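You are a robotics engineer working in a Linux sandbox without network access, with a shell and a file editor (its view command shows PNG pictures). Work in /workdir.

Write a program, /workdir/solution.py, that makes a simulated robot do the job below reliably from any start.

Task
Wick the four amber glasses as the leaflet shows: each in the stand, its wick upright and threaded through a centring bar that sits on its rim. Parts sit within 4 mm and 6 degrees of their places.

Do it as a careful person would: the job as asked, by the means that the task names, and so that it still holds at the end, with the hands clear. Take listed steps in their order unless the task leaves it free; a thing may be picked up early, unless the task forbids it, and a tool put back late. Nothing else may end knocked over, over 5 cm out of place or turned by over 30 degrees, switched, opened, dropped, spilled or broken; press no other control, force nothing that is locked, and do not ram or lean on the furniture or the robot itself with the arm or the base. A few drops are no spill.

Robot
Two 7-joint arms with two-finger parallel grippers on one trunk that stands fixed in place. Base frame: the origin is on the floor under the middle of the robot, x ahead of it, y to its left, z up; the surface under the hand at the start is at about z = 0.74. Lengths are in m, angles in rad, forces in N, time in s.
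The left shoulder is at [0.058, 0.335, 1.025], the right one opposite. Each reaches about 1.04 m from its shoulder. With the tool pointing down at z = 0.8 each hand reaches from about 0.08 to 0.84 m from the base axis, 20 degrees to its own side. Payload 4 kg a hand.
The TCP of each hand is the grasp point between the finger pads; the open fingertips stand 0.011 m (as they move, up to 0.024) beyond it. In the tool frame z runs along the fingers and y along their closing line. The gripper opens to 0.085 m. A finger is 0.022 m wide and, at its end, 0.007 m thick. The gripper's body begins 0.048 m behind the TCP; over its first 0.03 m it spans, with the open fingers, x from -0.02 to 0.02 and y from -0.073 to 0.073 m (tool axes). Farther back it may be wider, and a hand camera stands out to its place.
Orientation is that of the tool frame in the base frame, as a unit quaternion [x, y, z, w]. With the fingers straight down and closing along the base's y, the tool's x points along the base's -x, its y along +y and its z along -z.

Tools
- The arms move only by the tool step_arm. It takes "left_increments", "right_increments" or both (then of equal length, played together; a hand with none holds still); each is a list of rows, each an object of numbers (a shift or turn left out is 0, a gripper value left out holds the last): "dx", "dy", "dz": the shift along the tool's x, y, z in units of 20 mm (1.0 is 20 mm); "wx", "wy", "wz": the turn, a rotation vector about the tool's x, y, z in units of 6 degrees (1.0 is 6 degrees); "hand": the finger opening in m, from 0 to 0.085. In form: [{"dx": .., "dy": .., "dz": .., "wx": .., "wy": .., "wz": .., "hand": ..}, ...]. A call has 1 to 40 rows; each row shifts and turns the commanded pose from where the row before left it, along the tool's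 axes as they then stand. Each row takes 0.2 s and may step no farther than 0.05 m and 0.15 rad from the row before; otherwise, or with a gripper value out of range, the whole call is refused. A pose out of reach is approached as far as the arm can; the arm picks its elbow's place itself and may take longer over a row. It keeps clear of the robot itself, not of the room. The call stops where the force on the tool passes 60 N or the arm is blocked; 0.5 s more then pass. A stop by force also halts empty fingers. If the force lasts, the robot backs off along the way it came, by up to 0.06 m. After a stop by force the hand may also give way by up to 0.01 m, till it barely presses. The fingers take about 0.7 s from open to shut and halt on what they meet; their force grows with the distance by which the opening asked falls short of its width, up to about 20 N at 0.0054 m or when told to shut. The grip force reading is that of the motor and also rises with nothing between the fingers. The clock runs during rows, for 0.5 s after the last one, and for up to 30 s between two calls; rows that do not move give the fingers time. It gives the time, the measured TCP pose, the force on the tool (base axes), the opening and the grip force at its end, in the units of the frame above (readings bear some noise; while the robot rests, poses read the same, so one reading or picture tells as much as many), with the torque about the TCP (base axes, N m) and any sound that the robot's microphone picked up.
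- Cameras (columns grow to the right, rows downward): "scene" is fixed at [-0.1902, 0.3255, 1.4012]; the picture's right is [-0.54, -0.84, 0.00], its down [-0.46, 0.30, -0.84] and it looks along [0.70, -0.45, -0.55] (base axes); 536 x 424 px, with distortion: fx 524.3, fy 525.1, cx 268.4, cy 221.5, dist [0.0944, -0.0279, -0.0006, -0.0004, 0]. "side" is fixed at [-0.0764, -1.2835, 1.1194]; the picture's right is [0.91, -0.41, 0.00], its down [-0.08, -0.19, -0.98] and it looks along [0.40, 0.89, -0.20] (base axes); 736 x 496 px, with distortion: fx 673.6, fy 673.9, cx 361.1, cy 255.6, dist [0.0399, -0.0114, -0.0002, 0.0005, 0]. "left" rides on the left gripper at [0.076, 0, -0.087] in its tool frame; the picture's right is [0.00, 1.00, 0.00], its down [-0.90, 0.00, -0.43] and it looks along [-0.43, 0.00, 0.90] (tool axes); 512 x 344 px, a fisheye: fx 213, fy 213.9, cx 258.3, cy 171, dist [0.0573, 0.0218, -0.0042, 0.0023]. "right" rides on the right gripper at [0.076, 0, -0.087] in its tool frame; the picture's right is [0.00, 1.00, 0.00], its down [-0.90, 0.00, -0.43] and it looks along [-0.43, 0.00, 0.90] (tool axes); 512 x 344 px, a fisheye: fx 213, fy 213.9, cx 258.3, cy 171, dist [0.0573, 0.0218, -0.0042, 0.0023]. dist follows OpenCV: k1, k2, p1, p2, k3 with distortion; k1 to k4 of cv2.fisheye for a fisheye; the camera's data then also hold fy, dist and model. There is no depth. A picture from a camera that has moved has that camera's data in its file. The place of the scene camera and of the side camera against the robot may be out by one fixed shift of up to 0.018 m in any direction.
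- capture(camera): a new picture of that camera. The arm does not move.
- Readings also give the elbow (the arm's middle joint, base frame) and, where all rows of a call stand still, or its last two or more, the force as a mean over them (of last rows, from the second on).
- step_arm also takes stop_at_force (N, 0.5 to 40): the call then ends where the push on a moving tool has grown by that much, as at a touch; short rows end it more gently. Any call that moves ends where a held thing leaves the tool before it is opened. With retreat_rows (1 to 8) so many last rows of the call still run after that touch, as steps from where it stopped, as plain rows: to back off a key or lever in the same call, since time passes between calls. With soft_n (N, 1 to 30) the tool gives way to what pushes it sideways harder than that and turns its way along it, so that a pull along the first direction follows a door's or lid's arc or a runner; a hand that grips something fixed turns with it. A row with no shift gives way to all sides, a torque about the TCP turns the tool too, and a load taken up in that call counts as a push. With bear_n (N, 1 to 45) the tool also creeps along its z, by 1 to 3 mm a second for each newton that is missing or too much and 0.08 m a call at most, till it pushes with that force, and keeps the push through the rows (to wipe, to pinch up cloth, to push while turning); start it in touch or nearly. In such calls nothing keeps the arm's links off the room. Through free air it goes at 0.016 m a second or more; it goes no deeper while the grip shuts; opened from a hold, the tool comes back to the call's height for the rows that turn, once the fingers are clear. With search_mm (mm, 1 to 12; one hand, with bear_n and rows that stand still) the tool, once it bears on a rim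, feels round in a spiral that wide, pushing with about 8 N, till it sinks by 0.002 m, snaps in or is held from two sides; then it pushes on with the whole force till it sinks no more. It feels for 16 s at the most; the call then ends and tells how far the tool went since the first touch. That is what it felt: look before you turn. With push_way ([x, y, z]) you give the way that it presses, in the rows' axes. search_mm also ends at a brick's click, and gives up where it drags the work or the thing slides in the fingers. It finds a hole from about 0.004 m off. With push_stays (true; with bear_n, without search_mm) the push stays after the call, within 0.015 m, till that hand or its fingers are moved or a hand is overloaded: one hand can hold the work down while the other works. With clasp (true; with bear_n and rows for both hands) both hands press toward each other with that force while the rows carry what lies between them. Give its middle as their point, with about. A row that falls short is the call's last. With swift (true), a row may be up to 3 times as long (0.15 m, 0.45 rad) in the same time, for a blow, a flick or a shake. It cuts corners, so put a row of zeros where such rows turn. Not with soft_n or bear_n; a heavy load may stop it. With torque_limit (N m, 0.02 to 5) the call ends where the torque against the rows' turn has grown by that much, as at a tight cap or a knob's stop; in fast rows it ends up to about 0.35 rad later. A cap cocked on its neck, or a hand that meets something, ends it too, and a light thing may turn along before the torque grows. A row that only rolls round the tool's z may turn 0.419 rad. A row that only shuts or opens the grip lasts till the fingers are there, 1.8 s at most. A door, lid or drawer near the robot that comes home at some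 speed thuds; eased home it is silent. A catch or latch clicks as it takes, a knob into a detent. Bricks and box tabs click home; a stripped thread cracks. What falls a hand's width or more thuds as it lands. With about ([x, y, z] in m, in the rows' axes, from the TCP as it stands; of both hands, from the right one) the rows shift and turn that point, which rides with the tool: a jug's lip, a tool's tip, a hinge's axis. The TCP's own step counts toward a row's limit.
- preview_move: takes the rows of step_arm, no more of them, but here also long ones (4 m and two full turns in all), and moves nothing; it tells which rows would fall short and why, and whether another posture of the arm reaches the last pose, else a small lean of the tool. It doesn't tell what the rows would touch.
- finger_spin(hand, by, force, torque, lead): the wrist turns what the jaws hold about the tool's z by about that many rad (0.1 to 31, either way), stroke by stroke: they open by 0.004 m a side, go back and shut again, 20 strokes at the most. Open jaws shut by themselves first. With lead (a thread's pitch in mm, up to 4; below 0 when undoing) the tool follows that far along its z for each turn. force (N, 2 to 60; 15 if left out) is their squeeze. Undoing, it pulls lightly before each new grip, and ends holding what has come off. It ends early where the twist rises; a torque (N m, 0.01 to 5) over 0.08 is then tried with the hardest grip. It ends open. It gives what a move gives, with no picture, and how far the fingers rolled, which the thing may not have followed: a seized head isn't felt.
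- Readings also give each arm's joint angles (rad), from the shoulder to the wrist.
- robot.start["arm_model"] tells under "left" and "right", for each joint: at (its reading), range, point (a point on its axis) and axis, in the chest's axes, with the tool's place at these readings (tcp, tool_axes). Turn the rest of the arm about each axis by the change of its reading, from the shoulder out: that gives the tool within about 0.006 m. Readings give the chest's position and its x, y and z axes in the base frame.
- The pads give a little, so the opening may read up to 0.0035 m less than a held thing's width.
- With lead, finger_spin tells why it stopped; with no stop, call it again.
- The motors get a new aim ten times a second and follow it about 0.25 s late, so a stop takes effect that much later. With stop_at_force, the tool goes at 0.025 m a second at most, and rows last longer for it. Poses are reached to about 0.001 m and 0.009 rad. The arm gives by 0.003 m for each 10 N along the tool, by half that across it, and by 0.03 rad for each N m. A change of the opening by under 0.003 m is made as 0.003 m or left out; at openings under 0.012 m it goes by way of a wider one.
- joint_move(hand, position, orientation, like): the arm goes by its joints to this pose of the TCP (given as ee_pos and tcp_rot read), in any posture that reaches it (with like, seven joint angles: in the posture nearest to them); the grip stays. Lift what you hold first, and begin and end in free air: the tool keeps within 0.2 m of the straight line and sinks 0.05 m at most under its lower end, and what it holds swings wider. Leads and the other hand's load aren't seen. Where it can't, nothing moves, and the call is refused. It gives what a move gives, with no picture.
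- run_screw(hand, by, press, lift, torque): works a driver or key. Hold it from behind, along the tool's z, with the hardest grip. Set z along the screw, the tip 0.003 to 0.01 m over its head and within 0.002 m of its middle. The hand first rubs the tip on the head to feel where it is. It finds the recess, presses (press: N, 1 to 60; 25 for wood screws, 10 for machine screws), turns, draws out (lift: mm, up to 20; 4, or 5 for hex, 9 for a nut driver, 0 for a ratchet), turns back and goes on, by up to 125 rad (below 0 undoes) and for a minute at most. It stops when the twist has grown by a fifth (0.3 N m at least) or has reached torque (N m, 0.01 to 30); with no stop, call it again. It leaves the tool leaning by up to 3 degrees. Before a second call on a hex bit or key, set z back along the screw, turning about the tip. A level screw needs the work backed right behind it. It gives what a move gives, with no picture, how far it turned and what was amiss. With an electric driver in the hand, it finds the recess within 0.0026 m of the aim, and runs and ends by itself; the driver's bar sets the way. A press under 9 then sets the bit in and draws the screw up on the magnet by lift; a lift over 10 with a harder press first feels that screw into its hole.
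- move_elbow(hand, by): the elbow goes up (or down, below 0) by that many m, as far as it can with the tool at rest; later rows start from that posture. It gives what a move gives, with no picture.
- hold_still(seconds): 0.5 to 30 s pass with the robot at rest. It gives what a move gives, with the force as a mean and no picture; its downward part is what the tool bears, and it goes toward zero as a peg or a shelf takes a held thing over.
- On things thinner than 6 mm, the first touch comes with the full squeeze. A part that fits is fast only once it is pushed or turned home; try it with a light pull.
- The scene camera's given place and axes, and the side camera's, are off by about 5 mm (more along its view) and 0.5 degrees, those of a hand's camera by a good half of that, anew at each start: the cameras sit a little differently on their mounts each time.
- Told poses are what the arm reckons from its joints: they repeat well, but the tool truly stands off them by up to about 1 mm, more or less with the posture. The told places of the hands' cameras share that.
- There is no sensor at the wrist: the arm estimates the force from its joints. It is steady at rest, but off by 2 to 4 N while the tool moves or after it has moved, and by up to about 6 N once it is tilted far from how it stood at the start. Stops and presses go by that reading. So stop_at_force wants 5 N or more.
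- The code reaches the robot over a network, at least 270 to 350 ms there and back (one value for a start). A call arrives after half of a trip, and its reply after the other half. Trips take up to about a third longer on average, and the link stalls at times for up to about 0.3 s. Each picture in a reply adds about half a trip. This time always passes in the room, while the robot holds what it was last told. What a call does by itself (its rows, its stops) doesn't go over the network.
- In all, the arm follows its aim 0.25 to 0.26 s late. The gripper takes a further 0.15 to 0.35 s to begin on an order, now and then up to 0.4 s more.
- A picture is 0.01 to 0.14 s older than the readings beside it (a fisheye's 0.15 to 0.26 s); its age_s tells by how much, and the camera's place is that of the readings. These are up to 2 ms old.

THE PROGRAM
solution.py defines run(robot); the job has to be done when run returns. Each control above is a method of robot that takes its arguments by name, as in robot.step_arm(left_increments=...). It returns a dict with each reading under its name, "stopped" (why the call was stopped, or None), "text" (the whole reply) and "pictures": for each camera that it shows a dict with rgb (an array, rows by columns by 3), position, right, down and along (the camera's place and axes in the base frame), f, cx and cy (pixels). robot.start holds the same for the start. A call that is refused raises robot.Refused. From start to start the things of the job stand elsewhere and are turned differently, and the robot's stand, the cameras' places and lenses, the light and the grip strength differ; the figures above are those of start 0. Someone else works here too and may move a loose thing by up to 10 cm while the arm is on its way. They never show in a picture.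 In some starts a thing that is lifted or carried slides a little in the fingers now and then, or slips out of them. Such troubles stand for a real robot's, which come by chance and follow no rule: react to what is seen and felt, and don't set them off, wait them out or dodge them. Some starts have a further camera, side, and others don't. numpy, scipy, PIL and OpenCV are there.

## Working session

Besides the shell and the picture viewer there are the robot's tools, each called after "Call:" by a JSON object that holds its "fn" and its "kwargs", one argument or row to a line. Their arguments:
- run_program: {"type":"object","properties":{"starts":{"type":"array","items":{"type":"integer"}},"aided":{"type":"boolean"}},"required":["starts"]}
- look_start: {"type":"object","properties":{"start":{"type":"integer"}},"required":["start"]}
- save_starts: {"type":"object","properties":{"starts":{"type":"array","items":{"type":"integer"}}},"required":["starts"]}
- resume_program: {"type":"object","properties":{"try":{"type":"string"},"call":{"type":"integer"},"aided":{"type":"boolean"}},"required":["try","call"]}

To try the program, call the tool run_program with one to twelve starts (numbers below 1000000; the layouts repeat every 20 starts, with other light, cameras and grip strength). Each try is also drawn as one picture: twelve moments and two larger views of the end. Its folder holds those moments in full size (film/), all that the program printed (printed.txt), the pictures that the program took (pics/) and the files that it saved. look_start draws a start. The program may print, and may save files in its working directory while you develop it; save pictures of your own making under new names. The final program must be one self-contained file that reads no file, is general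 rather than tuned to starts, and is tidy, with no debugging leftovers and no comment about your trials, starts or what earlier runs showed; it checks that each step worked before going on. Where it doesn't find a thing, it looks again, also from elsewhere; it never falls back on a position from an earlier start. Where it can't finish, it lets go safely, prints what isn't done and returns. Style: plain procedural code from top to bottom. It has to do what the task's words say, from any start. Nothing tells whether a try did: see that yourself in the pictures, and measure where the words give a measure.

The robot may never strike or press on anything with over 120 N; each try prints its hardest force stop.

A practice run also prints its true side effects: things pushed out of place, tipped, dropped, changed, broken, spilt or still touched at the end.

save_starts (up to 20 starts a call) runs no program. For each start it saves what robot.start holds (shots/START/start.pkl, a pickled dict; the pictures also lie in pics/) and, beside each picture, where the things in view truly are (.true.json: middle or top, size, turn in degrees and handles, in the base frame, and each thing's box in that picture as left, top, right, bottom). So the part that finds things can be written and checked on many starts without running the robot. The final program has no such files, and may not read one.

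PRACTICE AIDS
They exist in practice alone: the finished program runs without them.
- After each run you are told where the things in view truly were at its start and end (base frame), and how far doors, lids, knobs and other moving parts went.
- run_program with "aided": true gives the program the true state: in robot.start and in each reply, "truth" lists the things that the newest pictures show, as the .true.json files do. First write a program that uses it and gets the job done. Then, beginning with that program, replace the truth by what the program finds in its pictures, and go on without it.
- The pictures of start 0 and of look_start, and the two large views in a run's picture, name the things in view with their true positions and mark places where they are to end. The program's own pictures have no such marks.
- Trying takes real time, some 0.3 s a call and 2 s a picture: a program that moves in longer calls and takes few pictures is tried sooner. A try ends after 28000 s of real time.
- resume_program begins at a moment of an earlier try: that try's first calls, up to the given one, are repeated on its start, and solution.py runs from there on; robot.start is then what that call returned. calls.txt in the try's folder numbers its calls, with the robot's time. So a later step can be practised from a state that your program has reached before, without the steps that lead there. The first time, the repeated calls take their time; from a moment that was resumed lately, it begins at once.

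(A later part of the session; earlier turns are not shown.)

```bash
cd /workdir/dev; cat t_plan2.py; echo ------; cat t_plan.py; echo -----; cat bench.py; echo ----; cat p3_debug.py p4_fault.py build.sh
```

```text
from bench import *
cv2.setNumThreads(1)
S={'%s:%d'%(s['run'][-3:],s['n']):s for s in cached()}
def job(name):
    f='/workdir/v/w_%s.pkl'%name
    if os.path.exists(f): w=pickle.load(open(f,'rb'))
    else: w=replay(S[name]); pickle.dump(w,open(f,'wb'))
    O=S[name]['stand'][:3,3]*[1,1,0]; out=[]
    for th in things_of(w,*PARTS):
        if th['sits'] or (tilt(th['pose'])<8 and th['pose'][2,3]<{'glass':.785,'wick':.8,'bar':.765}[th['kind']]): continue
        ps=[p for k,p in missing(w) if k==th['kind']]
        p=min(ps,key=lambda p:apart(seat(w,th['kind'],p),th['pose']))
        t0=time.process_time(); c,tool,width=plan(w,th,p); t0=time.process_time()-t0
        s='%s %s t%.0f: %.1f %.0fs'%(th['kind'],np.round((th['pose'][:3,3]-O)*1e3).astype(int),tilt(th['pose']),c,t0)
        if tool is not None:
            g=inv(th['pose'])@tool; s+=' w%.0f lean%.0f rel%.0f h%.0f'%(width*1e3,180-tilt(tool),180-tilt(g),carry(g,(0,0,fingertip(width)-.004))[2]*1e3)
        out.append(s)
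    return name+' '+' | '.join(out)
with mp.Pool(2) as p: print('\n'.join(p.map(job,sys.argv[1:],1)))
------
import sys,json,glob,time; sys.path.insert(0,'/workdir/dev')
from sol import *
import sol
K={'amber glass':'glass','long wick':'wick','centring bar':'bar','pouring stand':'stand','blue work board':'board'}
def truth(s):
    out={}
    for f in glob.glob(f'/workdir/shots/{s}/pics/*.true.json'):
        T=json.load(open(f)); T=T if isinstance(T,list) else T.get('things',T)
        for t in T:
            if t['name'] in K: out[tuple(t['centre'])]=t
    return list(out.values())
def mk(s):
    w={'readings':{'right_ee_pos':[.45,-.2,.9],'right_tcp_rot':Rotation.from_matrix((spin(z=-90)@DOWN)[:3,:3]).as_quat(),'right_width':.085},'things':[],'held':None}
    for t in truth(s): w['things'].append(new_thing(K[t['name']],frame(t['centre'])@spin(z=t['yaw'],x=180 if t['tilt']>90 else 0)))
    return w
if __name__=='__main__':
  for s in map(int,sys.argv[1:] or range(20)):
    w=mk(s); out=[]; t0=time.time()
    for kind in PARTS:
        loose=[t['pose'][:3,3] for t in things_of(w,kind)]
        for p in sorted(range(4),key=lambda p:-sum(norm(seat(w,kind,p)[:3,3]-a) for a in loose)):
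          for _ in range(4):
            L=[t for t in things_of(w,kind) if t['pocket'] is None]
            if not L: out.append('none'); break
            th=min(L,key=lambda t:plan(w,t,p)[0]+5*norm(t['pose'][:3,3]-seat(w,kind,p)[:3,3])); c,tool,width=plan(w,th,p)
            if tool is None: out.append('FAIL '+sol._p(th['pose'])); break
            P=inv(tool)@alike(kind,[th['pose']]); w['held']=new_thing(kind,P[np.argmax(P[:,1,1])]); forget(w,[th]); w['readings']['right_width']=width
            t2,into=placing(w,p); a,b=posture(tool),posture(t2)
            out.append('%s%.1f:%.0f/%.0f>%.0f/%.0f%s'%(kind[0].upper() if width==.064 else kind[0],c,np.degrees(a[1]),np.degrees(norm(a[0])),np.degrees(b[1]),np.degrees(norm(b[0])),'' if into is not None else ' aside t%.0f'%tilt(t2@w['held']['pose'])))
            w['things'].append(new_thing(kind,t2@w['held']['pose'],into,into is not None)); w['held']=None
            if into is not None: break
    print(s,'%.0fs'%(time.time()-t0),' '.join(out))
-----
"""Replay recorded re-surveys offline and compare with the truth."""
from live import *
import os, multiprocessing as mp
def states(pattern='015*'):
    out=[]
    for d in sorted(glob.glob('/workdir/runs/'+pattern)):
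        run=os.path.basename(d); L,M,P=load(run); pics=None; seen={}
        for line in open(d+'/dev_log.txt'):
            if line.startswith('TROUBLE'): pics=[]
            elif line.startswith('      pic') and pics is not None: pics.append(int(line.split()[1]))
            elif line.startswith('SURVEY stand') and pics is not None:
                if len(pics)==14:
                    T={}
                    for n in pics:
                        for t in P[n][1]: T[(t['name'],tuple(np.round(np.array(t['centre'])/0.006)))]=t
                    key=tuple(sorted(k for k in T if 'lea' not in k[0]))
                    seen[key]=seen.get(key,0)+1
                    if seen[key]<=2:
                        U=[]
                        for t in T.values():
                            if all(u['name']!=t['name'] or norm(np.subtract(u['centre'],t['centre']))>0.004 for u in U): U.append(t)
                        out.append(dict(run=run,n=pics[0],pics=[P[n][0] for n in pics],M=M,T=U,stand=pose_of(re.search(r'\(.*\)',line)[0])))
                pics=None
    return out
def cached():
    import glob
    S=[]
    for f in sorted(glob.glob('/workdir/v/states_*.pkl')): S+=pickle.load(open(f,'rb'))
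    return S
def replay(s):
    pics=list(s['pics'])
    sol.look_at=lambda *a,**k: pics.pop(0)
    sol.check_stand=lambda *a: None
    stand=s['stand'].copy(); stand[2,3]=0.7626
    world={'readings':{'right_ee_pos':[.45,-.3,1],'right_tcp_rot':[1,0,0,0]},'mount':s['M'],'calibrated':True,'things':[new_thing('stand',stand)],'held':None,'phantoms':[]}
    sol.calibrate=lambda *a: move_stand(world,stand)
    NOTES.clear(); t0=time.process_time()
    sol.survey(None,world,1)
    world['cpu']=time.process_time()-t0
    return world
def judge(s):
    w=replay(s); out=[]
    S=s['stand'][:3,3]*[1,1,0]
    for kind in PARTS:
        found=list(things_of(w,kind))
        for t in [t for t in s['T'] if t['name']==NAME[kind]]:
            f=min(found,key=lambda f:norm(f['pose'][:3,3]-t['centre']),default=None)
            d=norm(f['pose'][:3,3]-t['centre']) if f else 1
            rel=np.round((t['centre']-S)*1e3).astype(int)
            if d<0.03:
                found=[g for g in found if g is not f]
                if d>0.006 or abs(tilt(f['pose'])-t['tilt'])>(3 if kind=='glass' and 80<t['tilt']<100 else 9): out.append('OFF %s %s t%d: %.0fmm t%.0f'%(kind,rel,t['tilt'],d*1e3,tilt(f['pose'])))
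            else: out.append('MISS %s %s t%d'%(kind,rel,t['tilt']))
        out+=['FALSE %s %s t%.0f p%s'%(kind,np.round((f['pose'][:3,3]-S)*1e3).astype(int),tilt(f['pose']),f['pocket']) for f in found]
    return '%s:%d %.0fs '%(s['run'][-3:],s['n'],w['cpu']),out
if __name__=='__main__':
    cv2.setNumThreads(1)
    if sys.argv[1:2]==['make']:
        S=states(sys.argv[2]+'*'); pickle.dump(S,open('/workdir/v/states_%s.pkl'%sys.argv[2],'wb')); print(len(S)); sys.exit()
    S=[s for s in cached() if len(sys.argv)<2 or any(a in '%s:%d'%(s['run'][-3:],s['n']) for a in sys.argv[1:])]
    def job(i): return judge(S[i])
    with mp.Pool(2) as p: R=p.map(job,range(len(S)),1)
    for name,out in R:
        if out: print(name,'; '.join(out).replace('  ',' ').replace('  ',' ').replace('[ ','['))
    print(sum(not o for _,o in R),'of',len(R),'clean')
----


import pickle as _pickle, time as _time, traceback as _tb
np.set_printoptions(precision=1, suppress=True, linewidth=200)
_F = None; _PICS = []; _N = [0]; _GOAL = [None]
def _p(P): return 'None' if P is None else '(%.4f %.4f %.4f t%.0f h%.0f)' % (*P[:3, 3], tilt(P), heading(P))
def _t(T):
    lean, yaw, roll, wrist = posture(T)
    return '(%.4f %.4f %.4f yaw%.0f lean%.0f)' % (*T[:3, 3], np.degrees(yaw), np.degrees(norm(lean)))
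def _w(*a):
    if _F: print(*a, file=_F, flush=True)
def note(what, *a):
    if what == 'goal': _GOAL[0] = a[0]
    elif what == 'play':
        w, n, stops = a; r = w['readings']; T = hand(w); G = _GOAL[0]; _GOAL[0] = None
        extra = {k: str(v)[:110] for k, v in r.items() if 'out of reach' in k or k == 'heard' or (k == 'stopped' and v)}
        _w('   m%d' % _N[0], n, _t(T), 'err', (T[:3, 3] - G[:3, 3]) * 1e3 if G is not None else '', 'w', r['right_width'], 'F', r['right_wrist_force'], 'q', np.array(r['right_joint angles']), 't%.0f' % r['clock'], extra or '')
    elif what == 'settle': _w('      settle', a[0], ' '.join('%.2f/%.2f/t%.0f' % (f[0], f[1], tilt(f[2])) for f in sorted(a[1], key=lambda f: -f[0])[:3]))
    elif what == 'find': _w('      find', a[0], '%.2f %.2f' % a[1:3], _p(a[3]))
    elif what == 'calibrate': _w('CAL %.2f' % a[0], _p(a[1]), a[2][:3, 3] * 1e3, Rotation.from_matrix(a[2][:3, :3]).as_rotvec() * 1e3); _PICS.append(('mount', a[2]))
    elif what == 'stand': _w('      stand %.2f' % a[0], _p(a[1]))
    elif what == 'inspect':
        w, kind, pocket, match, pose, place = a
        if match < LEAST_MATCH: pose = None
        off = None if pose is None else inv(place) @ pose
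        _w('  INSPECT', kind, pocket, '%.2f' % match, _p(pose), '' if off is None else 'off %s t%.1f h%.1f %s' % (off[:3, 3] * 1e3, tilt(off), heading(off), 'ok' if sits_right(w, kind, pocket, pose, .0026) else 'BAD'))
    elif what == 'survey':
        for t in a[0]['things']: _w('SURVEY', t['kind'], _p(t['pose']), t['pocket'], t['sits'])
    elif what == 'close': _w('  CLOSE', a[0], '%.2f %.2f' % a[1:3], _p(a[3]))
    elif what == 'plan': _w('  PLAN %.2f' % a[0], _t(a[1]) if a[1] is not None else None, a[2])
    elif what == 'held':
        held, tool, fits, match, pose = a; new = inv(tool) @ pose
        _w('  HELD', held['kind'], '%.2f' % match, 'slid', (new[:3, 3] - held['pose'][:3, 3]) * 1e3, np.degrees(Rotation.from_matrix(new[:3, :3] @ held['pose'][:3, :3].T).as_rotvec()), _p(pose), ' '.join('%.2f' % f[1] for f in fits))
        _PICS.append(('held', held['kind'], held['pose'].copy(), tool))
    elif what == 'down': _w('  DOWN', (hand(a[0])[:3, 3] - a[1][:3, 3]) * 1e3, _p(hand(a[0]) @ a[0]['held']['pose']))
    elif what == 'fill': _w('FILL', a[0], a[1], a[2]['kind'], _p(a[2]['pose']), 'cpu %.0f' % _time.process_time())
    elif what == 'trouble': _w('TROUBLE', a[0])
class _Robot:
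    def __init__(s, r): s.r = r; s.start = r.start; s.Refused = r.Refused
    def __getattr__(s, name):
        def call(**k):
            out = getattr(s.r, name)(**k); _N[0] += 1
            if name == 'capture':
                _PICS.append(('pic', _N[0], dict(out['pictures'][k['camera']]), out.get('truth'))); _w('      pic', _N[0])
            if name == 'joint_move': _w('joint_move', out[k['hand'] + '_ee_pos'], out[k['hand'] + '_joint angles'], out[k['hand'] + '_elbow'], out['stopped'])
            return out
        return call
def _verdict(robot):
    T = {}
    for cam in ('scene', 'right'):
        for t in robot.capture(camera=cam).get('truth') or []: T[(t['name'], tuple(t['centre']))] = t
    S = [t for t in T.values() if 'stand' in t['name']]
    if not S: return
    S = frame(S[0]['centre']) @ spin(z=S[0]['yaw'] + 180); out = []; good = True
    for kind, name in (('glass', 'amber glass'), ('wick', 'long wick'), ('bar', 'centring bar')):
        o = []
        for x in POCKETS:
            c = carry(S, (x, 0, SEAT[kind] + 0.0002)); ts = [t for t in T.values() if t['name'] == name]
            t = min(ts, key=lambda t: norm(t['centre'] - c)); d = norm(t['centre'] - c) * 1e3
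            yaw = abs((t['yaw'] - heading(S)) % 180 - 90) if kind == 'bar' else 0
            o.append('%.1f/%d' % (d, max(t['tilt'], yaw))); good &= d < 4 and max(t['tilt'], yaw) < 6
        out.append(kind + ' ' + ' '.join(o))
    for p in (print, _w): p('VERDICT', 'GOOD' if good else 'BAD', ' | '.join(out))
_run = run
def run(robot):
    global _F
    _F = open('dev_log.txt', 'w')
    try: _run(_Robot(robot)); _verdict(robot)
    except BaseException: _w(_tb.format_exc()); raise
    finally: _w('END cpu %.0f' % _time.process_time()); _pickle.dump(_PICS, open('log.pkl', 'wb')); _F.close()


# practice only: drop a part on purpose to exercise the recovery
_play = play
_S = {'rng': None, 'n': {}, 'at': {}}
def play(robot, world, rows, **stops):
    if _S['rng'] is None:
        _S['rng'] = np.random.default_rng(int(robot.start['pictures']['right']['rgb'].astype(np.int64).sum()))
        _S['at'] = {k: int(_S['rng'].integers(1, 5)) for k in _KINDS}
    held, rng = world['held'], _S['rng']
    side = norm(np.sum([[r.get('dx', 0), r.get('dy', 0), r.get('dz', 0)] for r in rows[:1]], 0) @ hand(world)[:2, :3].T)
    if held is not None and not stops and len(rows) >= 7 and side > 0.3:
        k = held['kind']; _S['n'][k] = _S['n'].get(k, 0) + 1
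        if _S['n'][k] == _S['at'].get(k):
            i = int(rng.integers(int(0.45 * (len(rows) - 2)), len(rows) - 3))
            rows = [dict(r) for r in rows[:min(i + 4, len(rows) - 1)]]
            rows[i]['hand'] = min(world['readings']['right_width'] + 0.012, OPEN)
            _play(robot, world, rows); world['held'] = None
            _w('INJECT', k, _t(hand(world)))
            raise RuntimeError('injected drop of ' + k)
    return _play(robot, world, rows, **stops)
#!/bin/bash
# build.sh dev|final|fault "kinds"
cd /workdir/dev
if [ "$1" = final ]; then cat p1_vision.py p2_motion.py | grep -v '#DBG' > ../solution.py
elif [ "$1" = fault ]; then (cat p1_vision.py p2_motion.py p3_debug.py p4_fault.py; echo "_KINDS = '$2'.split()") > ../solution.py
else cat p1_vision.py p2_motion.py p3_debug.py > ../solution.py; fi
cat p1_vision.py p2_motion.py p3_debug.py > sol.py
python -c "import ast;ast.parse(open('/workdir/solution.py').read())"; wc -l ../solution.py
```

```bash
cd /workdir/dev; export OMP_NUM_THREADS=1 OPENBLAS_NUM_THREADS=1; ./build.sh dev; time python t_plan2.py 140:221 151:201 142:75 142:295 142:352 142:453 143:74 143:228 144:214 145:423 145:586 147:167 147:235 148:301 148:494 148:663 149:126 150:108 150:235 141:260 2>&1 | tail -30
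```

```text
1173 ../solution.py
140:221 wick [ 28 -44 785] t99: inf 0s
151:201 wick [-37  28 781] t99: 4.2 0s w3 lean45 rel65 h35
142:75 glass [ -4  23 796] t55: 1.8 0s w51 lean11 rel45 h-1 | bar [ 101 -333  751] t14: 2.2 0s w16 lean2 rel12 h3
142:295 wick [   2 -103  813] t34: 0.9 0s w3 lean34 rel0 h35 | bar [ 102 -333  752] t16: 2.2 0s w16 lean4 rel12 h3
142:352 bar [-72  86 761] t91: inf 0s | bar [ 101 -332  752] t17: 2.2 0s w16 lean5 rel12 h2
142:453 bar [-72  87 757] t91: inf 0s
143:74 glass [  4  42 797] t167: 22.9 0s w50 lean39 rel135 h3 | glass [-103  126  773] t87: 2.1 0s w51 lean57 rel30 h-2 | bar [ 103 -320  752] t15: 2.3 0s w16 lean3 rel12 h2
143:228 glass [-107 -257  773] t177: 22.8 0s w50 lean42 rel135 h3 | bar [ 103 -320  753] t15: 2.2 0s w16 lean3 rel12 h3
144:214 glass [   6 -203  775] t87: inf 0s | wick [ -14 -265  756] t95: 22.6 0s w3 lean24 rel115 h-20
145:423 wick [-20 -73 821] t0: 0.1 0s w3 lean0 rel0 h19
145:586 bar [-78 -91 755] t89: 21.6 0s w64 lean1 rel90 h2
147:167 wick [  3   4 820] t1: 0.0 0s w3 lean1 rel0 h19
147:235 wick [ 65  -5 769] t115: 22.0 1s w3 lean0 rel115 h0
148:301 wick [ -4 -78 821] t0: 0.0 0s w3 lean0 rel0 h19
148:494 bar [-77  92 756] t179: 33.2 0s w16 lean21 rel160 h-2
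148:663 bar [-78  92 755] t179: inf 0s
149:126 glass [-84  13 773] t84: 2.9 0s w51 lean20 rel65 h2
150:108 glass [-15 115 795] t59: 1.7 0s w51 lean59 rel0 h-3
150:235 glass [-11 112 795] t52: 1.4 0s w51 lean37 rel15 h-3 | glass [-143  216  772] t88: 12.3 0s w51 lean24 rel65 h2 | bar [ 100 -289  750] t13: 2.5 0s w16 lean2 rel12 h4
141:260 bar [ -9 109 827] t180: inf 0s
real	3m30.084s
user	6m9.899s
sys	0m2.036s
```

```bash
cd /workdir/dev; export OMP_NUM_THREADS=1 OPENBLAS_NUM_THREADS=1; (python t_plan.py 14 18 > /tmp/a.txt 2>&1 &) ; time python t_plan.py 12 19 2>&1 | tail; sleep 5; cat /tmp/a.txt
```

```text
12 10s g0.0:-96/0>-90/0 g0.1:-90/0>-90/0 g0.0:-86/0>-90/0 g1.0:-125/15>-75/15 w0.0:-90/0>-90/0 w0.0:-90/0>-90/0 w0.0:-90/0>-90/0 w0.0:-90/0>-90/0 b0.8:-52/0>0/0 b0.8:-204/0>0/0 b1.5:-83/0>-180/0 b0.9:-58/0>-180/0
19 11s g0.0:-90/0>-90/0 g0.0:-83/0>-90/0 g0.1:-42/0>-90/0 g0.4:-93/0>-90/0 w0.0:-90/0>-90/0 w0.0:-90/0>-90/0 w0.0:-90/0>-90/0 w0.0:-90/0>-90/0 b0.7:-80/0>-180/0 b0.8:-157/0>-180/0 b1.0:-87/12>-180/12 B23.5:-167/35>-90/40 aside t105 B21.5:-90/0>-90/0 aside t105 B3.7:-90/40>-90/65
14 10s g0.0:-86/0>-90/0 g0.0:-89/0>-90/0 g0.1:-90/0>-90/0 g0.8:-140/15>-75/15 w0.0:-90/0>-90/0 w0.0:-90/0>-90/0 w0.0:-90/0>-90/0 w0.0:-90/0>-90/0 b0.8:-170/0>0/0 b1.4:-92/12>-180/12 b0.7:-66/0>-180/0 b1.6:-41/12>-180/12
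18 12s g0.0:-88/0>-90/0 g0.0:-89/0>-90/0 g0.0:-97/0>-90/0 g0.4:-87/0>-90/0 w0.0:-90/0>-90/0 w0.0:-90/0>-90/0 w0.0:-90/0>-90/0 w0.0:-90/0>-90/0 b1.2:-110/12>-180/12 b0.7:-79/0>-180/0 b0.7:-92/0>-180/0 B24.3:-168/45>-90/30 aside t105 B4.1:-90/40>-270/65
real	0m21.369s
user	0m20.332s
sys	0m0.752s
```

Call:
{"fn": "run_program", "kwargs": {
  "starts": [152,153,154,155,156,157,158,159,160,161,162,163],
  "aided": true
}}

```text
start 152: the program ran to its end; ended at 751 s after 340 calls; force stops 0; side effects: none; picture: runs/016_start152/film.png
truly, at the start (base frame, m): amber glass middle [0.328, 0.127, 0.777], turned -71.0 degrees; long wick middle [0.553, -0.335, 0.792], turned -90.0 degrees; centring bar middle [0.396, -0.023, 0.756], turned -52.0 degrees; amber glass middle [0.302, -0.03, 0.777], turned -171.0 degrees; long wick middle [0.553, -0.41, 0.792], turned -90.0 degrees; centring bar middle [0.389, -0.409, 0.756], turned -24.0 degrees; amber glass middle [0.498, 0.277, 0.777], turned -80.0 degrees; long wick middle [0.483, -0.335, 0.792], turned -90.0 degrees; centring bar middle [0.606, -0.348, 0.756], turned 97.0 degrees; amber glass middle [0.529, 0.11, 0.777], turned -90.0 degrees; long wick middle [0.483, -0.41, 0.792], turned -90.0 degrees; centring bar middle [0.313, -0.472, 0.756], turned -58.0 degrees; pouring stand middle [0.518, -0.12, 0.763], turned -90.0 degrees; blue work board middle [0.453, -0.12, 0.744], turned -90.0 degrees; candle batch leaflet middle [0.768, -0.14, 0.873], turned -78.0 degrees
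truly, at the end (base frame, m): amber glass middle [0.517, -0.081, 0.793], turned -27.0 degrees; long wick middle [0.519, -0.081, 0.814], turned -60.0 degrees; centring bar middle [0.518, -0.002, 0.822], turned 0.0 degrees; amber glass middle [0.518, -0.238, 0.793], turned -170.0 degrees; long wick middle [0.518, -0.237, 0.814], turned -90.0 degrees; centring bar middle [0.518, -0.081, 0.822], turned 0.0 degrees; amber glass middle [0.518, -0.003, 0.793], turned -21.0 degrees; long wick middle [0.518, -0.003, 0.814], turned -75.0 degrees; centring bar middle [0.518, -0.16, 0.822], turned 0.0 degrees; amber glass middle [0.518, -0.159, 0.793], turned -91.0 degrees; long wick middle [0.518, -0.16, 0.814], turned -90.0 degrees; centring bar middle [0.518, -0.237, 0.822], turned 180.0 degrees; pouring stand middle [0.518, -0.12, 0.763], turned -90.0 degrees; blue work board middle [0.453, -0.12, 0.744], turned -90.0 degrees; candle batch leaflet middle [0.768, -0.14, 0.873], turned -78.0 degrees
Looking again: a bar is not where it was seen
Not done: nothing
VERDICT GOOD glass 1.0/0 0.3/0 1.0/0 0.3/0 | wick 0.0/0 1.0/1 1.0/0 0.0/1 | bar 0.2/0 1.0/0 0.2/0 1.0/0

start 153: the program ran to its end; ended at 607 s after 262 calls; force stops 0; side effects: none; picture: runs/016_start153/film.png
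truly, at the start (base frame, m): amber glass middle [0.492, 0.242, 0.774], turned -158.0 degrees; long wick middle [0.603, -0.385, 0.792], turned -90.0 degrees; centring bar middle [0.446, -0.511, 0.756], turned -167.0 degrees; amber glass middle [0.396, 0.041, 0.777], turned -4.0 degrees; long wick middle [0.603, -0.46, 0.792], turned -90.0 degrees; centring bar middle [0.353, -0.097, 0.753], turned 154.0 degrees; amber glass middle [0.558, 0.139, 0.777], turned 75.0 degrees; long wick middle [0.533, -0.385, 0.792], turned -90.0 degrees; centring bar middle [0.447, -0.455, 0.756], turned -44.0 degrees; amber glass middle [0.443, -0.042, 0.777], turned -33.0 degrees; long wick middle [0.533, -0.46, 0.792], turned -90.0 degrees; centring bar middle [0.653, -0.474, 0.756], turned -47.0 degrees; blue work board middle [0.503, -0.17, 0.744], turned -90.0 degrees; pouring stand middle [0.568, -0.17, 0.763], turned -90.0 degrees
truly, at the end (base frame, m): amber glass middle [0.567, -0.052, 0.793], turned -150.0 degrees; long wick middle [0.568, -0.053, 0.814], turned -60.0 degrees; centring bar middle [0.569, -0.209, 0.822], turned 180.0 degrees; amber glass middle [0.568, -0.209, 0.793], turned -8.0 degrees; long wick middle [0.568, -0.287, 0.814], turned -60.0 degrees; centring bar middle [0.567, -0.053, 0.822], turned 0.0 degrees; amber glass middle [0.567, -0.132, 0.793], turned 121.0 degrees; long wick middle [0.567, -0.13, 0.814], turned -90.0 degrees; centring bar middle [0.567, -0.131, 0.822], turned 0.0 degrees; amber glass middle [0.568, -0.288, 0.793], turned -33.0 degrees; long wick middle [0.568, -0.209, 0.814], turned -90.0 degrees; centring bar middle [0.567, -0.288, 0.822], turned 180.0 degrees; pouring stand middle [0.568, -0.17, 0.763], turned -90.0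 degrees; blue work board middle [0.503, -0.17, 0.744], turned -90.0 degrees; candle batch leaflet middle [0.802, -0.204, 0.873], turned -92.0 degrees
Not done: nothing
VERDICT GOOD glass 1.0/0 0.3/0 1.4/0 1.4/0 | wick 0.0/1 0.0/0 1.4/1 0.0/0 | bar 1.4/0 1.0/0 1.0/0 1.0/0

start 154: the program ran to its end; ended at 628 s after 280 calls; force stops 0; side effects: none; picture: runs/016_start154/film.png
truly, at the start (base frame, m): amber glass middle [0.382, -0.221, 0.777], turned -11.0 degrees; long wick middle [0.553, -0.385, 0.792], turned -90.0 degrees; centring bar middle [0.597, -0.339, 0.756], turned 87.0 degrees; amber glass middle [0.595, 0.144, 0.777], turned 130.0 degrees; long wick middle [0.553, -0.46, 0.792], turned -90.0 degrees; centring bar middle [0.334, -0.099, 0.756], turned 10.0 degrees; amber glass middle [0.42, 0.202, 0.777], turned 165.0 degrees; long wick middle [0.483, -0.385, 0.792], turned -90.0 degrees; centring bar middle [0.615, -0.509, 0.752], turned -41.0 degrees; amber glass middle [0.379, -0.035, 0.777], turned 46.0 degrees; long wick middle [0.483, -0.46, 0.792], turned -90.0 degrees; centring bar middle [0.531, -0.535, 0.756], turned -66.0 degrees; pouring stand middle [0.518, -0.17, 0.763], turned -90.0 degrees; blue work board middle [0.453, -0.17, 0.744], turned -90.0 degrees; candle batch leaflet middle [0.764, -0.154, 0.873], turned -97.0 degrees
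truly, at the end (base frame, m): amber glass middle [0.518, -0.288, 0.793], turned -11.0 degrees; long wick middle [0.518, -0.053, 0.814], turned -90.0 degrees; centring bar middle [0.517, -0.131, 0.822], turned 0.0 degrees; amber glass middle [0.517, -0.054, 0.793], turned 130.0 degrees; long wick middle [0.518, -0.21, 0.814], turned -89.0 degrees; centring bar middle [0.518, -0.054, 0.822], turned -179.0 degrees; amber glass middle [0.518, -0.132, 0.793], turned 120.0 degrees; long wick middle [0.516, -0.131, 0.814], turned -45.0 degrees; centring bar middle [0.519, -0.287, 0.822], turned 180.0 degrees; amber glass middle [0.517, -0.209, 0.793], turned 46.0 degrees; long wick middle [0.518, -0.287, 0.814], turned -90.0 degrees; centring bar middle [0.519, -0.21, 0.822], turned 180.0 degrees; pouring stand middle [0.518, -0.17, 0.763], turned -90.0 degrees; blue work board middle [0.453, -0.17, 0.744], turned -90.0 degrees; candle batch leaflet middle [0.764, -0.154, 0.873], turned -97.0 degrees
Not done: nothing
VERDICT GOOD glass 1.0/0 1.0/0 1.0/0 1.4/0 | wick 0.0/0 1.0/0 2.0/1 0.0/1 | bar 1.0/0 1.4/0 1.0/0 1.0/1

start 155: the program ran to its end; ended at 1009 s after 454 calls; force stops 0; side effects: none; picture: runs/016_start155/film.png
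truly, at the start (base frame, m): amber glass middle [0.556, 0.189, 0.777], turned 73.0 degrees; long wick middle [0.503, -0.385, 0.792], turned -90.0 degrees; centring bar middle [0.314, -0.033, 0.756], turned -65.0 degrees; amber glass middle [0.504, 0.105, 0.777], turned 127.0 degrees; long wick middle [0.503, -0.46, 0.792], turned -90.0 degrees; centring bar middle [0.332, -0.537, 0.756], turned 155.0 degrees; amber glass middle [0.384, -0.011, 0.777], turned 97.0 degrees; long wick middle [0.433, -0.385, 0.792], turned -90.0 degrees; centring bar middle [0.56, -0.527, 0.756], turned -75.0 degrees; amber glass middle [0.309, 0.1, 0.777], turned -102.0 degrees; long wick middle [0.433, -0.46, 0.792], turned -90.0 degrees; centring bar middle [0.248, -0.408, 0.756], turned 87.0 degrees; pouring stand middle [0.468, -0.17, 0.763], turned -90.0 degrees; candle batch leaflet middle [0.709, -0.088, 0.873], turned -97.0 degrees; blue work board middle [0.403, -0.17, 0.744], turned -90.0 degrees
truly, at the end (base frame, m): amber glass middle [0.468, -0.054, 0.793], turned -2.0 degrees; long wick middle [0.468, -0.054, 0.814], turned -90.0 degrees; centring bar middle [0.468, -0.053, 0.822], turned -180.0 degrees; amber glass middle [0.469, -0.209, 0.793], turned 135.0 degrees; long wick middle [0.469, -0.209, 0.814], turned -90.0 degrees; centring bar middle [0.468, -0.131, 0.822], turned -179.0 degrees; amber glass middle [0.468, -0.287, 0.793], turned 97.0 degrees; long wick middle [0.468, -0.132, 0.814], turned -60.0 degrees; centring bar middle [0.469, -0.21, 0.822], turned 0.0 degrees; amber glass middle [0.469, -0.132, 0.793], turned -147.0 degrees; long wick middle [0.468, -0.287, 0.814], turned -90.0 degrees; centring bar middle [0.468, -0.287, 0.822], turned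 -180.0 degrees; pouring stand middle [0.468, -0.17, 0.763], turned -90.0 degrees; blue work board middle [0.403, -0.17, 0.744], turned -90.0 degrees; candle batch leaflet middle [0.709, -0.088, 0.873], turned -97.0 degrees
Looking again: the glass did not go down to its place
Looking again: a glass is not where it was seen
Looking again: stopped in row 5 (right hand): the held thing left the tool; the commanded pose is now the measured one
Looking again: a bar is not where it was seen
Not done: nothing
VERDICT GOOD glass 0.3/0 1.0/0 1.4/0 1.0/0 | wick 0.0/0 1.0/0 1.0/1 1.0/0 | bar 0.2/0 1.4/0 0.2/1 0.2/0

start 156: the program ran to its end; ended at 692 s after 294 calls; force stops 0; side effects: none; picture: runs/016_start156/film.png
truly, at the start (base frame, m): amber glass middle [0.319, 0.172, 0.777], turned -147.0 degrees; long wick middle [0.503, -0.385, 0.792], turned -90.0 degrees; centring bar middle [0.311, -0.089, 0.756], turned 50.0 degrees; amber glass middle [0.552, 0.122, 0.777], turned -112.0 degrees; long wick middle [0.503, -0.46, 0.792], turned -90.0 degrees; centring bar middle [0.315, -0.253, 0.756], turned -119.0 degrees; amber glass middle [0.278, -0.173, 0.777], turned 58.0 degrees; long wick middle [0.433, -0.385, 0.792], turned -90.0 degrees; centring bar middle [0.276, -0.468, 0.756], turned 96.0 degrees; amber glass middle [0.365, 0.038, 0.777], turned -38.0 degrees; long wick middle [0.433, -0.46, 0.792], turned -90.0 degrees; centring bar middle [0.303, -0.546, 0.756], turned -27.0 degrees; pouring stand middle [0.468, -0.17, 0.763], turned -90.0 degrees; candle batch leaflet middle [0.699, -0.144, 0.873], turned -91.0 degrees; blue work board middle [0.403, -0.17, 0.744], turned -90.0 degrees
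truly, at the end (base frame, m): amber glass middle [0.468, -0.132, 0.793], turned 168.0 degrees; long wick middle [0.468, -0.052, 0.814], turned -90.0 degrees; centring bar middle [0.468, -0.131, 0.822], turned 0.0 degrees; amber glass middle [0.468, -0.053, 0.793], turned -156.0 degrees; long wick middle [0.468, -0.209, 0.814], turned -90.0 degrees; centring bar middle [0.467, -0.052, 0.822], turned 0.0 degrees; amber glass middle [0.469, -0.287, 0.793], turned 58.0 degrees; long wick middle [0.467, -0.131, 0.814], turned -90.0 degrees; centring bar middle [0.468, -0.209, 0.822], turned 180.0 degrees; amber glass middle [0.469, -0.209, 0.793], turned -38.0 degrees; long wick middle [0.469, -0.287, 0.814], turned -90.0 degrees; centring bar middle [0.469, -0.287, 0.822], turned 180.0 degrees; pouring stand middle [0.468, -0.17, 0.763], turned -90.0 degrees; blue work board middle [0.403, -0.17, 0.744], turned -90.0 degrees; candle batch leaflet middle [0.699, -0.144, 0.873], turned -91.0 degrees
Not done: nothing
VERDICT GOOD glass 1.0/0 1.0/0 1.0/0 0.3/0 | wick 1.0/0 0.0/0 1.0/1 1.0/0 | bar 1.0/0 0.2/0 0.2/0 1.4/0

start 157: the program ran to its end; ended at 628 s after 280 calls; force stops 0; side effects: none; picture: runs/016_start157/film.png
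truly, at the start (base frame, m): amber glass middle [0.519, 0.225, 0.777], turned 161.0 degrees; long wick middle [0.603, -0.385, 0.792], turned -90.0 degrees; centring bar middle [0.412, -0.475, 0.756], turned -7.0 degrees; amber glass middle [0.481, -0.094, 0.777], turned -88.0 degrees; long wick middle [0.603, -0.46, 0.792], turned -90.0 degrees; centring bar middle [0.411, -0.372, 0.756], turned -22.0 degrees; amber glass middle [0.416, 0.17, 0.777], turned -84.0 degrees; long wick middle [0.533, -0.385, 0.792], turned -90.0 degrees; centring bar middle [0.472, -0.217, 0.756], turned 132.0 degrees; amber glass middle [0.362, -0.042, 0.777], turned -4.0 degrees; long wick middle [0.533, -0.46, 0.792], turned -90.0 degrees; centring bar middle [0.445, -0.432, 0.756], turned -19.0 degrees; pouring stand middle [0.568, -0.17, 0.763], turned -90.0 degrees; blue work board middle [0.503, -0.17, 0.744], turned -90.0 degrees; candle batch leaflet middle [0.807, -0.168, 0.873], turned -95.0 degrees
truly, at the end (base frame, m): amber glass middle [0.569, -0.053, 0.793], turned -170.0 degrees; long wick middle [0.569, -0.052, 0.814], turned -76.0 degrees; centring bar middle [0.568, -0.288, 0.822], turned 0.0 degrees; amber glass middle [0.568, -0.289, 0.793], turned -89.0 degrees; long wick middle [0.568, -0.288, 0.814], turned -90.0 degrees; centring bar middle [0.568, -0.131, 0.822], turned 180.0 degrees; amber glass middle [0.567, -0.132, 0.793], turned -129.0 degrees; long wick middle [0.569, -0.131, 0.814], turned -30.0 degrees; centring bar middle [0.569, -0.053, 0.822], turned 180.0 degrees; amber glass middle [0.568, -0.211, 0.793], turned -5.0 degrees; long wick middle [0.568, -0.209, 0.814], turned -90.0 degrees; centring bar middle [0.568, -0.209, 0.822],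 turned 0.0 degrees; pouring stand middle [0.568, -0.17, 0.763], turned -90.0 degrees; blue work board middle [0.503, -0.17, 0.744], turned -90.0 degrees; candle batch leaflet middle [0.807, -0.168, 0.873], turned -95.0 degrees
Not done: nothing
VERDICT GOOD glass 2.0/0 2.0/0 1.4/0 1.0/0 | wick 1.0/0 0.0/0 1.0/1 1.4/1 | bar 1.0/0 0.2/0 0.2/0 1.0/0

start 158: the program ran to its end; ended at 782 s after 362 calls; force stops 0; side effects: none; picture: runs/016_start158/film.png
truly, at the start (base frame, m): amber glass middle [0.356, 0.141, 0.777], turned -37.0 degrees; long wick middle [0.503, -0.385, 0.792], turned -90.0 degrees; centring bar middle [0.246, -0.202, 0.756], turned -110.0 degrees; amber glass middle [0.287, -0.013, 0.777], turned -103.0 degrees; long wick middle [0.503, -0.46, 0.792], turned -90.0 degrees; centring bar middle [0.32, -0.546, 0.756], turned 88.0 degrees; amber glass middle [0.455, 0.058, 0.777], turned 1.0 degrees; long wick middle [0.433, -0.385, 0.792], turned -90.0 degrees; centring bar middle [0.431, -0.535, 0.756], turned 102.0 degrees; amber glass middle [0.486, 0.214, 0.777], turned 48.0 degrees; long wick middle [0.433, -0.46, 0.792], turned -90.0 degrees; centring bar middle [0.592, -0.433, 0.747], turned 102.0 degrees; pouring stand middle [0.468, -0.17, 0.763], turned -90.0 degrees; blue work board middle [0.403, -0.17, 0.744], turned -90.0 degrees; candle batch leaflet middle [0.721, -0.161, 0.873], turned -99.0 degrees
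truly, at the end (base frame, m): amber glass middle [0.469, -0.13, 0.793], turned -85.0 degrees; long wick middle [0.469, -0.13, 0.814], turned -93.0 degrees; centring bar middle [0.468, -0.053, 0.822], turned -180.0 degrees; amber glass middle [0.468, -0.288, 0.793], turned -103.0 degrees; long wick middle [0.47, -0.209, 0.814], turned -90.0 degrees; centring bar middle [0.47, -0.21, 0.822], turned 0.0 degrees; amber glass middle [0.469, -0.209, 0.793], turned 1.0 degrees; long wick middle [0.467, -0.053, 0.814], turned -90.0 degrees; centring bar middle [0.47, -0.131, 0.822], turned 177.0 degrees; amber glass middle [0.468, -0.053, 0.793], turned 48.0 degrees; long wick middle [0.468, -0.288, 0.814], turned -75.0 degrees; centring bar middle [0.469, -0.288, 0.822], turned -1.0 degrees; pouring stand middle [0.468, -0.17, 0.763], turned -90.0 degrees; blue work board middle [0.403, -0.17, 0.744], turned -90.0 degrees; candle batch leaflet middle [0.721, -0.161, 0.873], turned -99.0 degrees
Looking again: the arm fell short of its goal
Looking again: the arm fell short of its goal
Looking again: the arm fell short of its goal
Looking again: the arm fell short of its goal
Looking again: the arm fell short of its goal
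Looking again: the arm fell short of its goal
Looking again: the arm fell short of its goal
Looking again: the arm fell short of its goal
Looking again: the arm fell short of its goal
Looking again: the arm fell short of its goal
Not done: nothing
VERDICT GOOD glass 1.0/0 1.0/0 1.4/0 0.3/0 | wick 1.0/1 2.0/0 1.4/0 1.0/0 | bar 1.4/0 2.2/0 2.0/2 0.2/0

start 159: the program ran to its end; ended at 1663 s after 776 calls; force stops 0; side effects: wicking bar1 on the floor; picture: runs/016_start159/film.png
truly, at the start (base frame, m): amber glass middle [0.539, 0.092, 0.777], turned -72.0 degrees; long wick middle [0.503, -0.385, 0.792], turned -90.0 degrees; centring bar middle [0.206, -0.343, 0.747], turned 103.0 degrees; amber glass middle [0.332, -0.162, 0.777], turned -75.0 degrees; long wick middle [0.503, -0.46, 0.792], turned -90.0 degrees; centring bar middle [0.249, -0.077, 0.756], turned 100.0 degrees; amber glass middle [0.485, 0.204, 0.777], turned -93.0 degrees; long wick middle [0.433, -0.385, 0.792], turned -90.0 degrees; centring bar middle [0.371, -0.258, 0.756], turned -157.0 degrees; amber glass middle [0.337, 0.097, 0.777], turned -158.0 degrees; long wick middle [0.433, -0.46, 0.792], turned -90.0 degrees; centring bar middle [0.26, -0.524, 0.756], turned -87.0 degrees; pouring stand middle [0.468, -0.17, 0.763], turned -90.0 degrees; candle batch leaflet middle [0.704, -0.174, 0.873], turned -87.0 degrees; blue work board middle [0.403, -0.17, 0.744], turned -90.0 degrees
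truly, at the end (base frame, m): amber glass middle [0.469, -0.131, 0.793], turned -72.0 degrees; long wick middle [0.467, -0.052, 0.814], turned -90.0 degrees; centring bar middle [-0.038, -0.502, 0.008], turned 92.0 degrees; amber glass middle [0.468, -0.288, 0.793], turned -75.0 degrees; long wick middle [0.468, -0.209, 0.814], turned -90.0 degrees; centring bar middle [0.466, -0.053, 0.822], turned -180.0 degrees; amber glass middle [0.467, -0.052, 0.793], turned -138.0 degrees; long wick middle [0.468, -0.132, 0.814], turned -90.0 degrees; centring bar middle [0.469, -0.287, 0.822], turned 180.0 degrees; amber glass middle [0.468, -0.209, 0.793], turned -158.0 degrees; long wick middle [0.469, -0.287, 0.814], turned -90.0 degrees; centring bar middle [0.467, -0.209, 0.822], turned 0.0 degrees; pouring stand middle [0.468, -0.17, 0.763], turned -90.0 degrees; blue work board middle [0.403, -0.17, 0.744], turned -90.0 degrees; candle batch leaflet middle [0.704, -0.174, 0.873], turned -87.0 degrees
Looking again: the fingers did not close on the bar
Looking again: the fingers did not close on the bar
Looking again: a bar is not in sight
Looking again: the fingers did not close on the bar
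Looking again: stopped in row 2 (right hand): the held thing left the tool; the commanded pose is now the measured one
Looking again: a bar is not in sight
Looking again: a bar is not in sight
Looking again: a bar is not in sight
Looking again: a bar is not in sight
Looking again: a bar is not in sight
Looking again: a bar is not in sight
Looking again: a bar is not in sight
Looking again: a bar is not in sight
Looking again: a bar is not in sight
Looking again: a bar is not in sight
Looking again: a bar is not in sight
Not done: bar in pocket 3
VERDICT BAD glass 1.0/0 0.3/0 1.0/0 1.4/0 | wick 1.0/0 0.0/0 1.0/0 1.4/2 | bar 1.0/0 1.0/0 78.0/0 2.0/0

start 160: the program ran to its end; ended at 659 s after 300 calls; force stops 0; side effects: none; picture: runs/016_start160/film.png
truly, at the start (base frame, m): amber glass middle [0.473, 0.194, 0.777], turned -1.0 degrees; long wick middle [0.503, -0.385, 0.792], turned -90.0 degrees; centring bar middle [0.277, -0.189, 0.756], turned 134.0 degrees; amber glass middle [0.389, 0.103, 0.777], turned 70.0 degrees; long wick middle [0.503, -0.46, 0.792], turned -90.0 degrees; centring bar middle [0.418, -0.516, 0.756], turned -170.0 degrees; amber glass middle [0.329, -0.009, 0.777], turned 125.0 degrees; long wick middle [0.433, -0.385, 0.792], turned -90.0 degrees; centring bar middle [0.288, -0.247, 0.756], turned 13.0 degrees; amber glass middle [0.329, -0.107, 0.777], turned 54.0 degrees; long wick middle [0.433, -0.46, 0.792], turned -90.0 degrees; centring bar middle [0.342, -0.534, 0.756], turned -56.0 degrees; pouring stand middle [0.468, -0.17, 0.763], turned -90.0 degrees; blue work board middle [0.403, -0.17, 0.744], turned -90.0 degrees; candle batch leaflet middle [0.727, -0.193, 0.873], turned -87.0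 degrees
truly, at the end (base frame, m): amber glass middle [0.467, -0.054, 0.793], turned -1.0 degrees; long wick middle [0.468, -0.129, 0.814], turned -109.0 degrees; centring bar middle [0.468, -0.053, 0.822], turned -180.0 degrees; amber glass middle [0.468, -0.13, 0.793], turned 25.0 degrees; long wick middle [0.468, -0.209, 0.814], turned -90.0 degrees; centring bar middle [0.468, -0.208, 0.822], turned -180.0 degrees; amber glass middle [0.469, -0.209, 0.793], turned 125.0 degrees; long wick middle [0.467, -0.053, 0.814], turned -115.0 degrees; centring bar middle [0.468, -0.13, 0.822], turned 0.0 degrees; amber glass middle [0.468, -0.286, 0.793], turned 54.0 degrees; long wick middle [0.469, -0.286, 0.814], turned -75.0 degrees; centring bar middle [0.469, -0.287, 0.822], turned -180.0 degrees; pouring stand middle [0.468, -0.17, 0.763], turned -90.0 degrees; blue work board middle [0.403, -0.17, 0.744], turned -90.0 degrees; candle batch leaflet middle [0.727, -0.193, 0.873], turned -87.0 degrees
Looking again: stopped in row 7 (right hand): the held thing left the tool; the commanded pose is now the measured one
Not done: nothing
VERDICT GOOD glass 1.0/0 1.0/0 1.0/0 1.4/0 | wick 1.4/1 0.0/2 2.0/0 1.0/0 | bar 1.0/0 1.0/0 1.0/0 0.2/0

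start 161: the program ran to its end; ended at 591 s after 261 calls; force stops 0; side effects: none; picture: runs/016_start161/film.png
truly, at the start (base frame, m): amber glass middle [0.368, 0.133, 0.777], turned -4.0 degrees; long wick middle [0.553, -0.385, 0.792], turned -90.0 degrees; centring bar middle [0.423, -0.26, 0.756], turned -119.0 degrees; amber glass middle [0.405, 0.214, 0.777], turned -13.0 degrees; long wick middle [0.553, -0.46, 0.792], turned -90.0 degrees; centring bar middle [0.33, -0.449, 0.756], turned -55.0 degrees; amber glass middle [0.411, -0.016, 0.777], turned 14.0 degrees; long wick middle [0.483, -0.385, 0.792], turned -90.0 degrees; centring bar middle [0.32, -0.139, 0.756], turned -78.0 degrees; amber glass middle [0.57, 0.222, 0.777], turned -35.0 degrees; long wick middle [0.483, -0.46, 0.792], turned -90.0 degrees; centring bar middle [0.482, -0.515, 0.756], turned 83.0 degrees; pouring stand middle [0.518, -0.17, 0.763], turned -90.0 degrees; blue work board middle [0.453, -0.17, 0.744], turned -90.0 degrees; candle batch leaflet middle [0.756, -0.2, 0.873], turned -89.0 degrees
truly, at the end (base frame, m): amber glass middle [0.516, -0.208, 0.793], turned -4.0 degrees; long wick middle [0.517, -0.053, 0.814], turned -60.0 degrees; centring bar middle [0.516, -0.131, 0.822], turned 180.0 degrees; amber glass middle [0.517, -0.131, 0.793], turned -58.0 degrees; long wick middle [0.518, -0.208, 0.814], turned -90.0 degrees; centring bar middle [0.518, -0.287, 0.822], turned 180.0 degrees; amber glass middle [0.519, -0.287, 0.793], turned 14.0 degrees; long wick middle [0.517, -0.131, 0.814], turned -69.0 degrees; centring bar middle [0.518, -0.053, 0.822], turned 0.0 degrees; amber glass middle [0.517, -0.053, 0.793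], turned -34.0 degrees; long wick middle [0.518, -0.287, 0.814], turned -75.0 degrees; centring bar middle [0.517, -0.208, 0.822], turned 0.0 degrees; pouring stand middle [0.518, -0.17, 0.763], turned -90.0 degrees; blue work board middle [0.453, -0.17, 0.744], turned -90.0 degrees; candle batch leaflet middle [0.756, -0.2, 0.873], turned -89.0 degrees
Not done: nothing
VERDICT GOOD glass 1.0/0 2.3/0 1.0/0 1.0/0 | wick 0.0/0 1.0/0 1.0/1 1.0/0 | bar 0.2/0 1.4/0 2.0/0 0.2/0

start 162: the program ran to its end; ended at 865 s after 389 calls; force stops 0; side effects: none; picture: runs/016_start162/film.png
truly, at the start (base frame, m): amber glass middle [0.577, 0.1, 0.777], turned 96.0 degrees; long wick middle [0.553, -0.385, 0.792], turned -90.0 degrees; centring bar middle [0.36, -0.111, 0.756], turned 167.0 degrees; amber glass middle [0.45, 0.229, 0.777], turned -169.0 degrees; long wick middle [0.553, -0.46, 0.792], turned -90.0 degrees; centring bar middle [0.619, -0.504, 0.752], turned -55.0 degrees; amber glass middle [0.421, -0.011, 0.777], turned 93.0 degrees; long wick middle [0.483, -0.385, 0.792], turned -90.0 degrees; centring bar middle [0.342, -0.5, 0.756], turned 98.0 degrees; amber glass middle [0.384, 0.069, 0.777], turned 5.0 degrees; long wick middle [0.483, -0.46, 0.792], turned -90.0 degrees; centring bar middle [0.423, -0.489, 0.756], turned -92.0 degrees; pouring stand middle [0.518, -0.17, 0.763], turned -90.0 degrees; blue work board middle [0.453, -0.17, 0.744], turned -90.0 degrees; candle batch leaflet middle [0.776, -0.149, 0.873], turned -95.0 degrees
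truly, at the end (base frame, m): amber glass middle [0.517, -0.131, 0.793], turned 96.0 degrees; long wick middle [0.518, -0.053, 0.814], turned -64.0 degrees; centring bar middle [0.518, -0.052, 0.822], turned -180.0 degrees; amber glass middle [0.518, -0.052, 0.793], turned 147.0 degrees; long wick middle [0.518, -0.287, 0.814], turned -90.0 degrees; centring bar middle [0.518, -0.208, 0.822], turned -180.0 degrees; amber glass middle [0.518, -0.287, 0.793], turned 93.0 degrees; long wick middle [0.518, -0.131, 0.814], turned -84.0 degrees; centring bar middle [0.517, -0.13, 0.822], turned 180.0 degrees; amber glass middle [0.517, -0.209, 0.793], turned 5.0 degrees; long wick middle [0.518, -0.209, 0.814], turned -90.0 degrees; centring bar middle [0.518, -0.288, 0.822], turned 180.0 degrees; pouring stand middle [0.518, -0.17, 0.763], turned -90.0 degrees; blue work board middle [0.453, -0.17, 0.744], turned -90.0 degrees; candle batch leaflet middle [0.776, -0.149, 0.873], turned -95.0 degrees
Looking again: stopped in row 5 (right hand): the held thing left the tool; the commanded pose is now the measured one
Looking again: stopped in row 4 (right hand): the held thing left the tool; the commanded pose is now the measured one
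Not done: nothing
VERDICT GOOD glass 0.3/0 1.0/0 1.0/0 1.0/0 | wick 0.0/1 0.0/0 0.0/1 0.0/0 | bar 1.0/0 1.0/0 1.4/0 1.0/0

start 163: the program ran to its end; ended at 642 s after 281 calls; force stops 0; side effects: none; picture: runs/016_start163/film.png
truly, at the start (base frame, m): amber glass middle [0.472, 0.213, 0.777], turned 51.0 degrees; long wick middle [0.603, -0.385, 0.792], turned -90.0 degrees; centring bar middle [0.42, -0.261, 0.756], turned -54.0 degrees; amber glass middle [0.415, 0.118, 0.777], turned 76.0 degrees; long wick middle [0.603, -0.46, 0.792], turned -90.0 degrees; centring bar middle [0.382, -0.145, 0.756], turned 93.0 degrees; amber glass middle [0.464, -0.143, 0.777], turned 131.0 degrees; long wick middle [0.533, -0.385, 0.792], turned -90.0 degrees; centring bar middle [0.399, -0.542, 0.756], turned -80.0 degrees; amber glass middle [0.418, -0.042, 0.777], turned -133.0 degrees; long wick middle [0.533, -0.46, 0.792], turned -90.0 degrees; centring bar middle [0.67, -0.491, 0.752], turned 135.0 degrees; pouring stand middle [0.568, -0.17, 0.763], turned -90.0 degrees; blue work board middle [0.503, -0.17, 0.744], turned -90.0 degrees; candle batch leaflet middle [0.824, -0.205, 0.873], turned -93.0 degrees
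truly, at the end (base frame, m): amber glass middle [0.568, -0.053, 0.793], turned 96.0 degrees; long wick middle [0.568, -0.053, 0.814], turned -90.0 degrees; centring bar middle [0.567, -0.131, 0.822], turned 0.0 degrees; amber glass middle [0.567, -0.131, 0.793], turned 120.0 degrees; long wick middle [0.567, -0.287, 0.814], turned -90.0 degrees; centring bar middle [0.569, -0.053, 0.822], turned -180.0 degrees; amber glass middle [0.567, -0.287, 0.793], turned 132.0 degrees; long wick middle [0.567, -0.132, 0.814], turned -90.0 degrees; centring bar middle [0.567, -0.209, 0.822], turned 0.0 degrees; amber glass middle [0.568, -0.209, 0.793], turned -133.0 degrees; long wick middle [0.568, -0.209, 0.814], turned -75.0 degrees; centring bar middle [0.566, -0.287, 0.822], turned 180.0 degrees; pouring stand middle [0.568, -0.17, 0.763], turned -90.0 degrees; blue work board middle [0.503, -0.17, 0.744], turned -90.0 degrees; candle batch leaflet middle [0.824, -0.205, 0.873], turned -93.0 degrees
Not done: nothing
VERDICT GOOD glass 1.0/0 0.3/0 1.0/0 0.3/0 | wick 1.0/1 0.0/1 1.4/0 0.0/0 | bar 2.0/0 1.0/0 1.0/0 1.0/0
```

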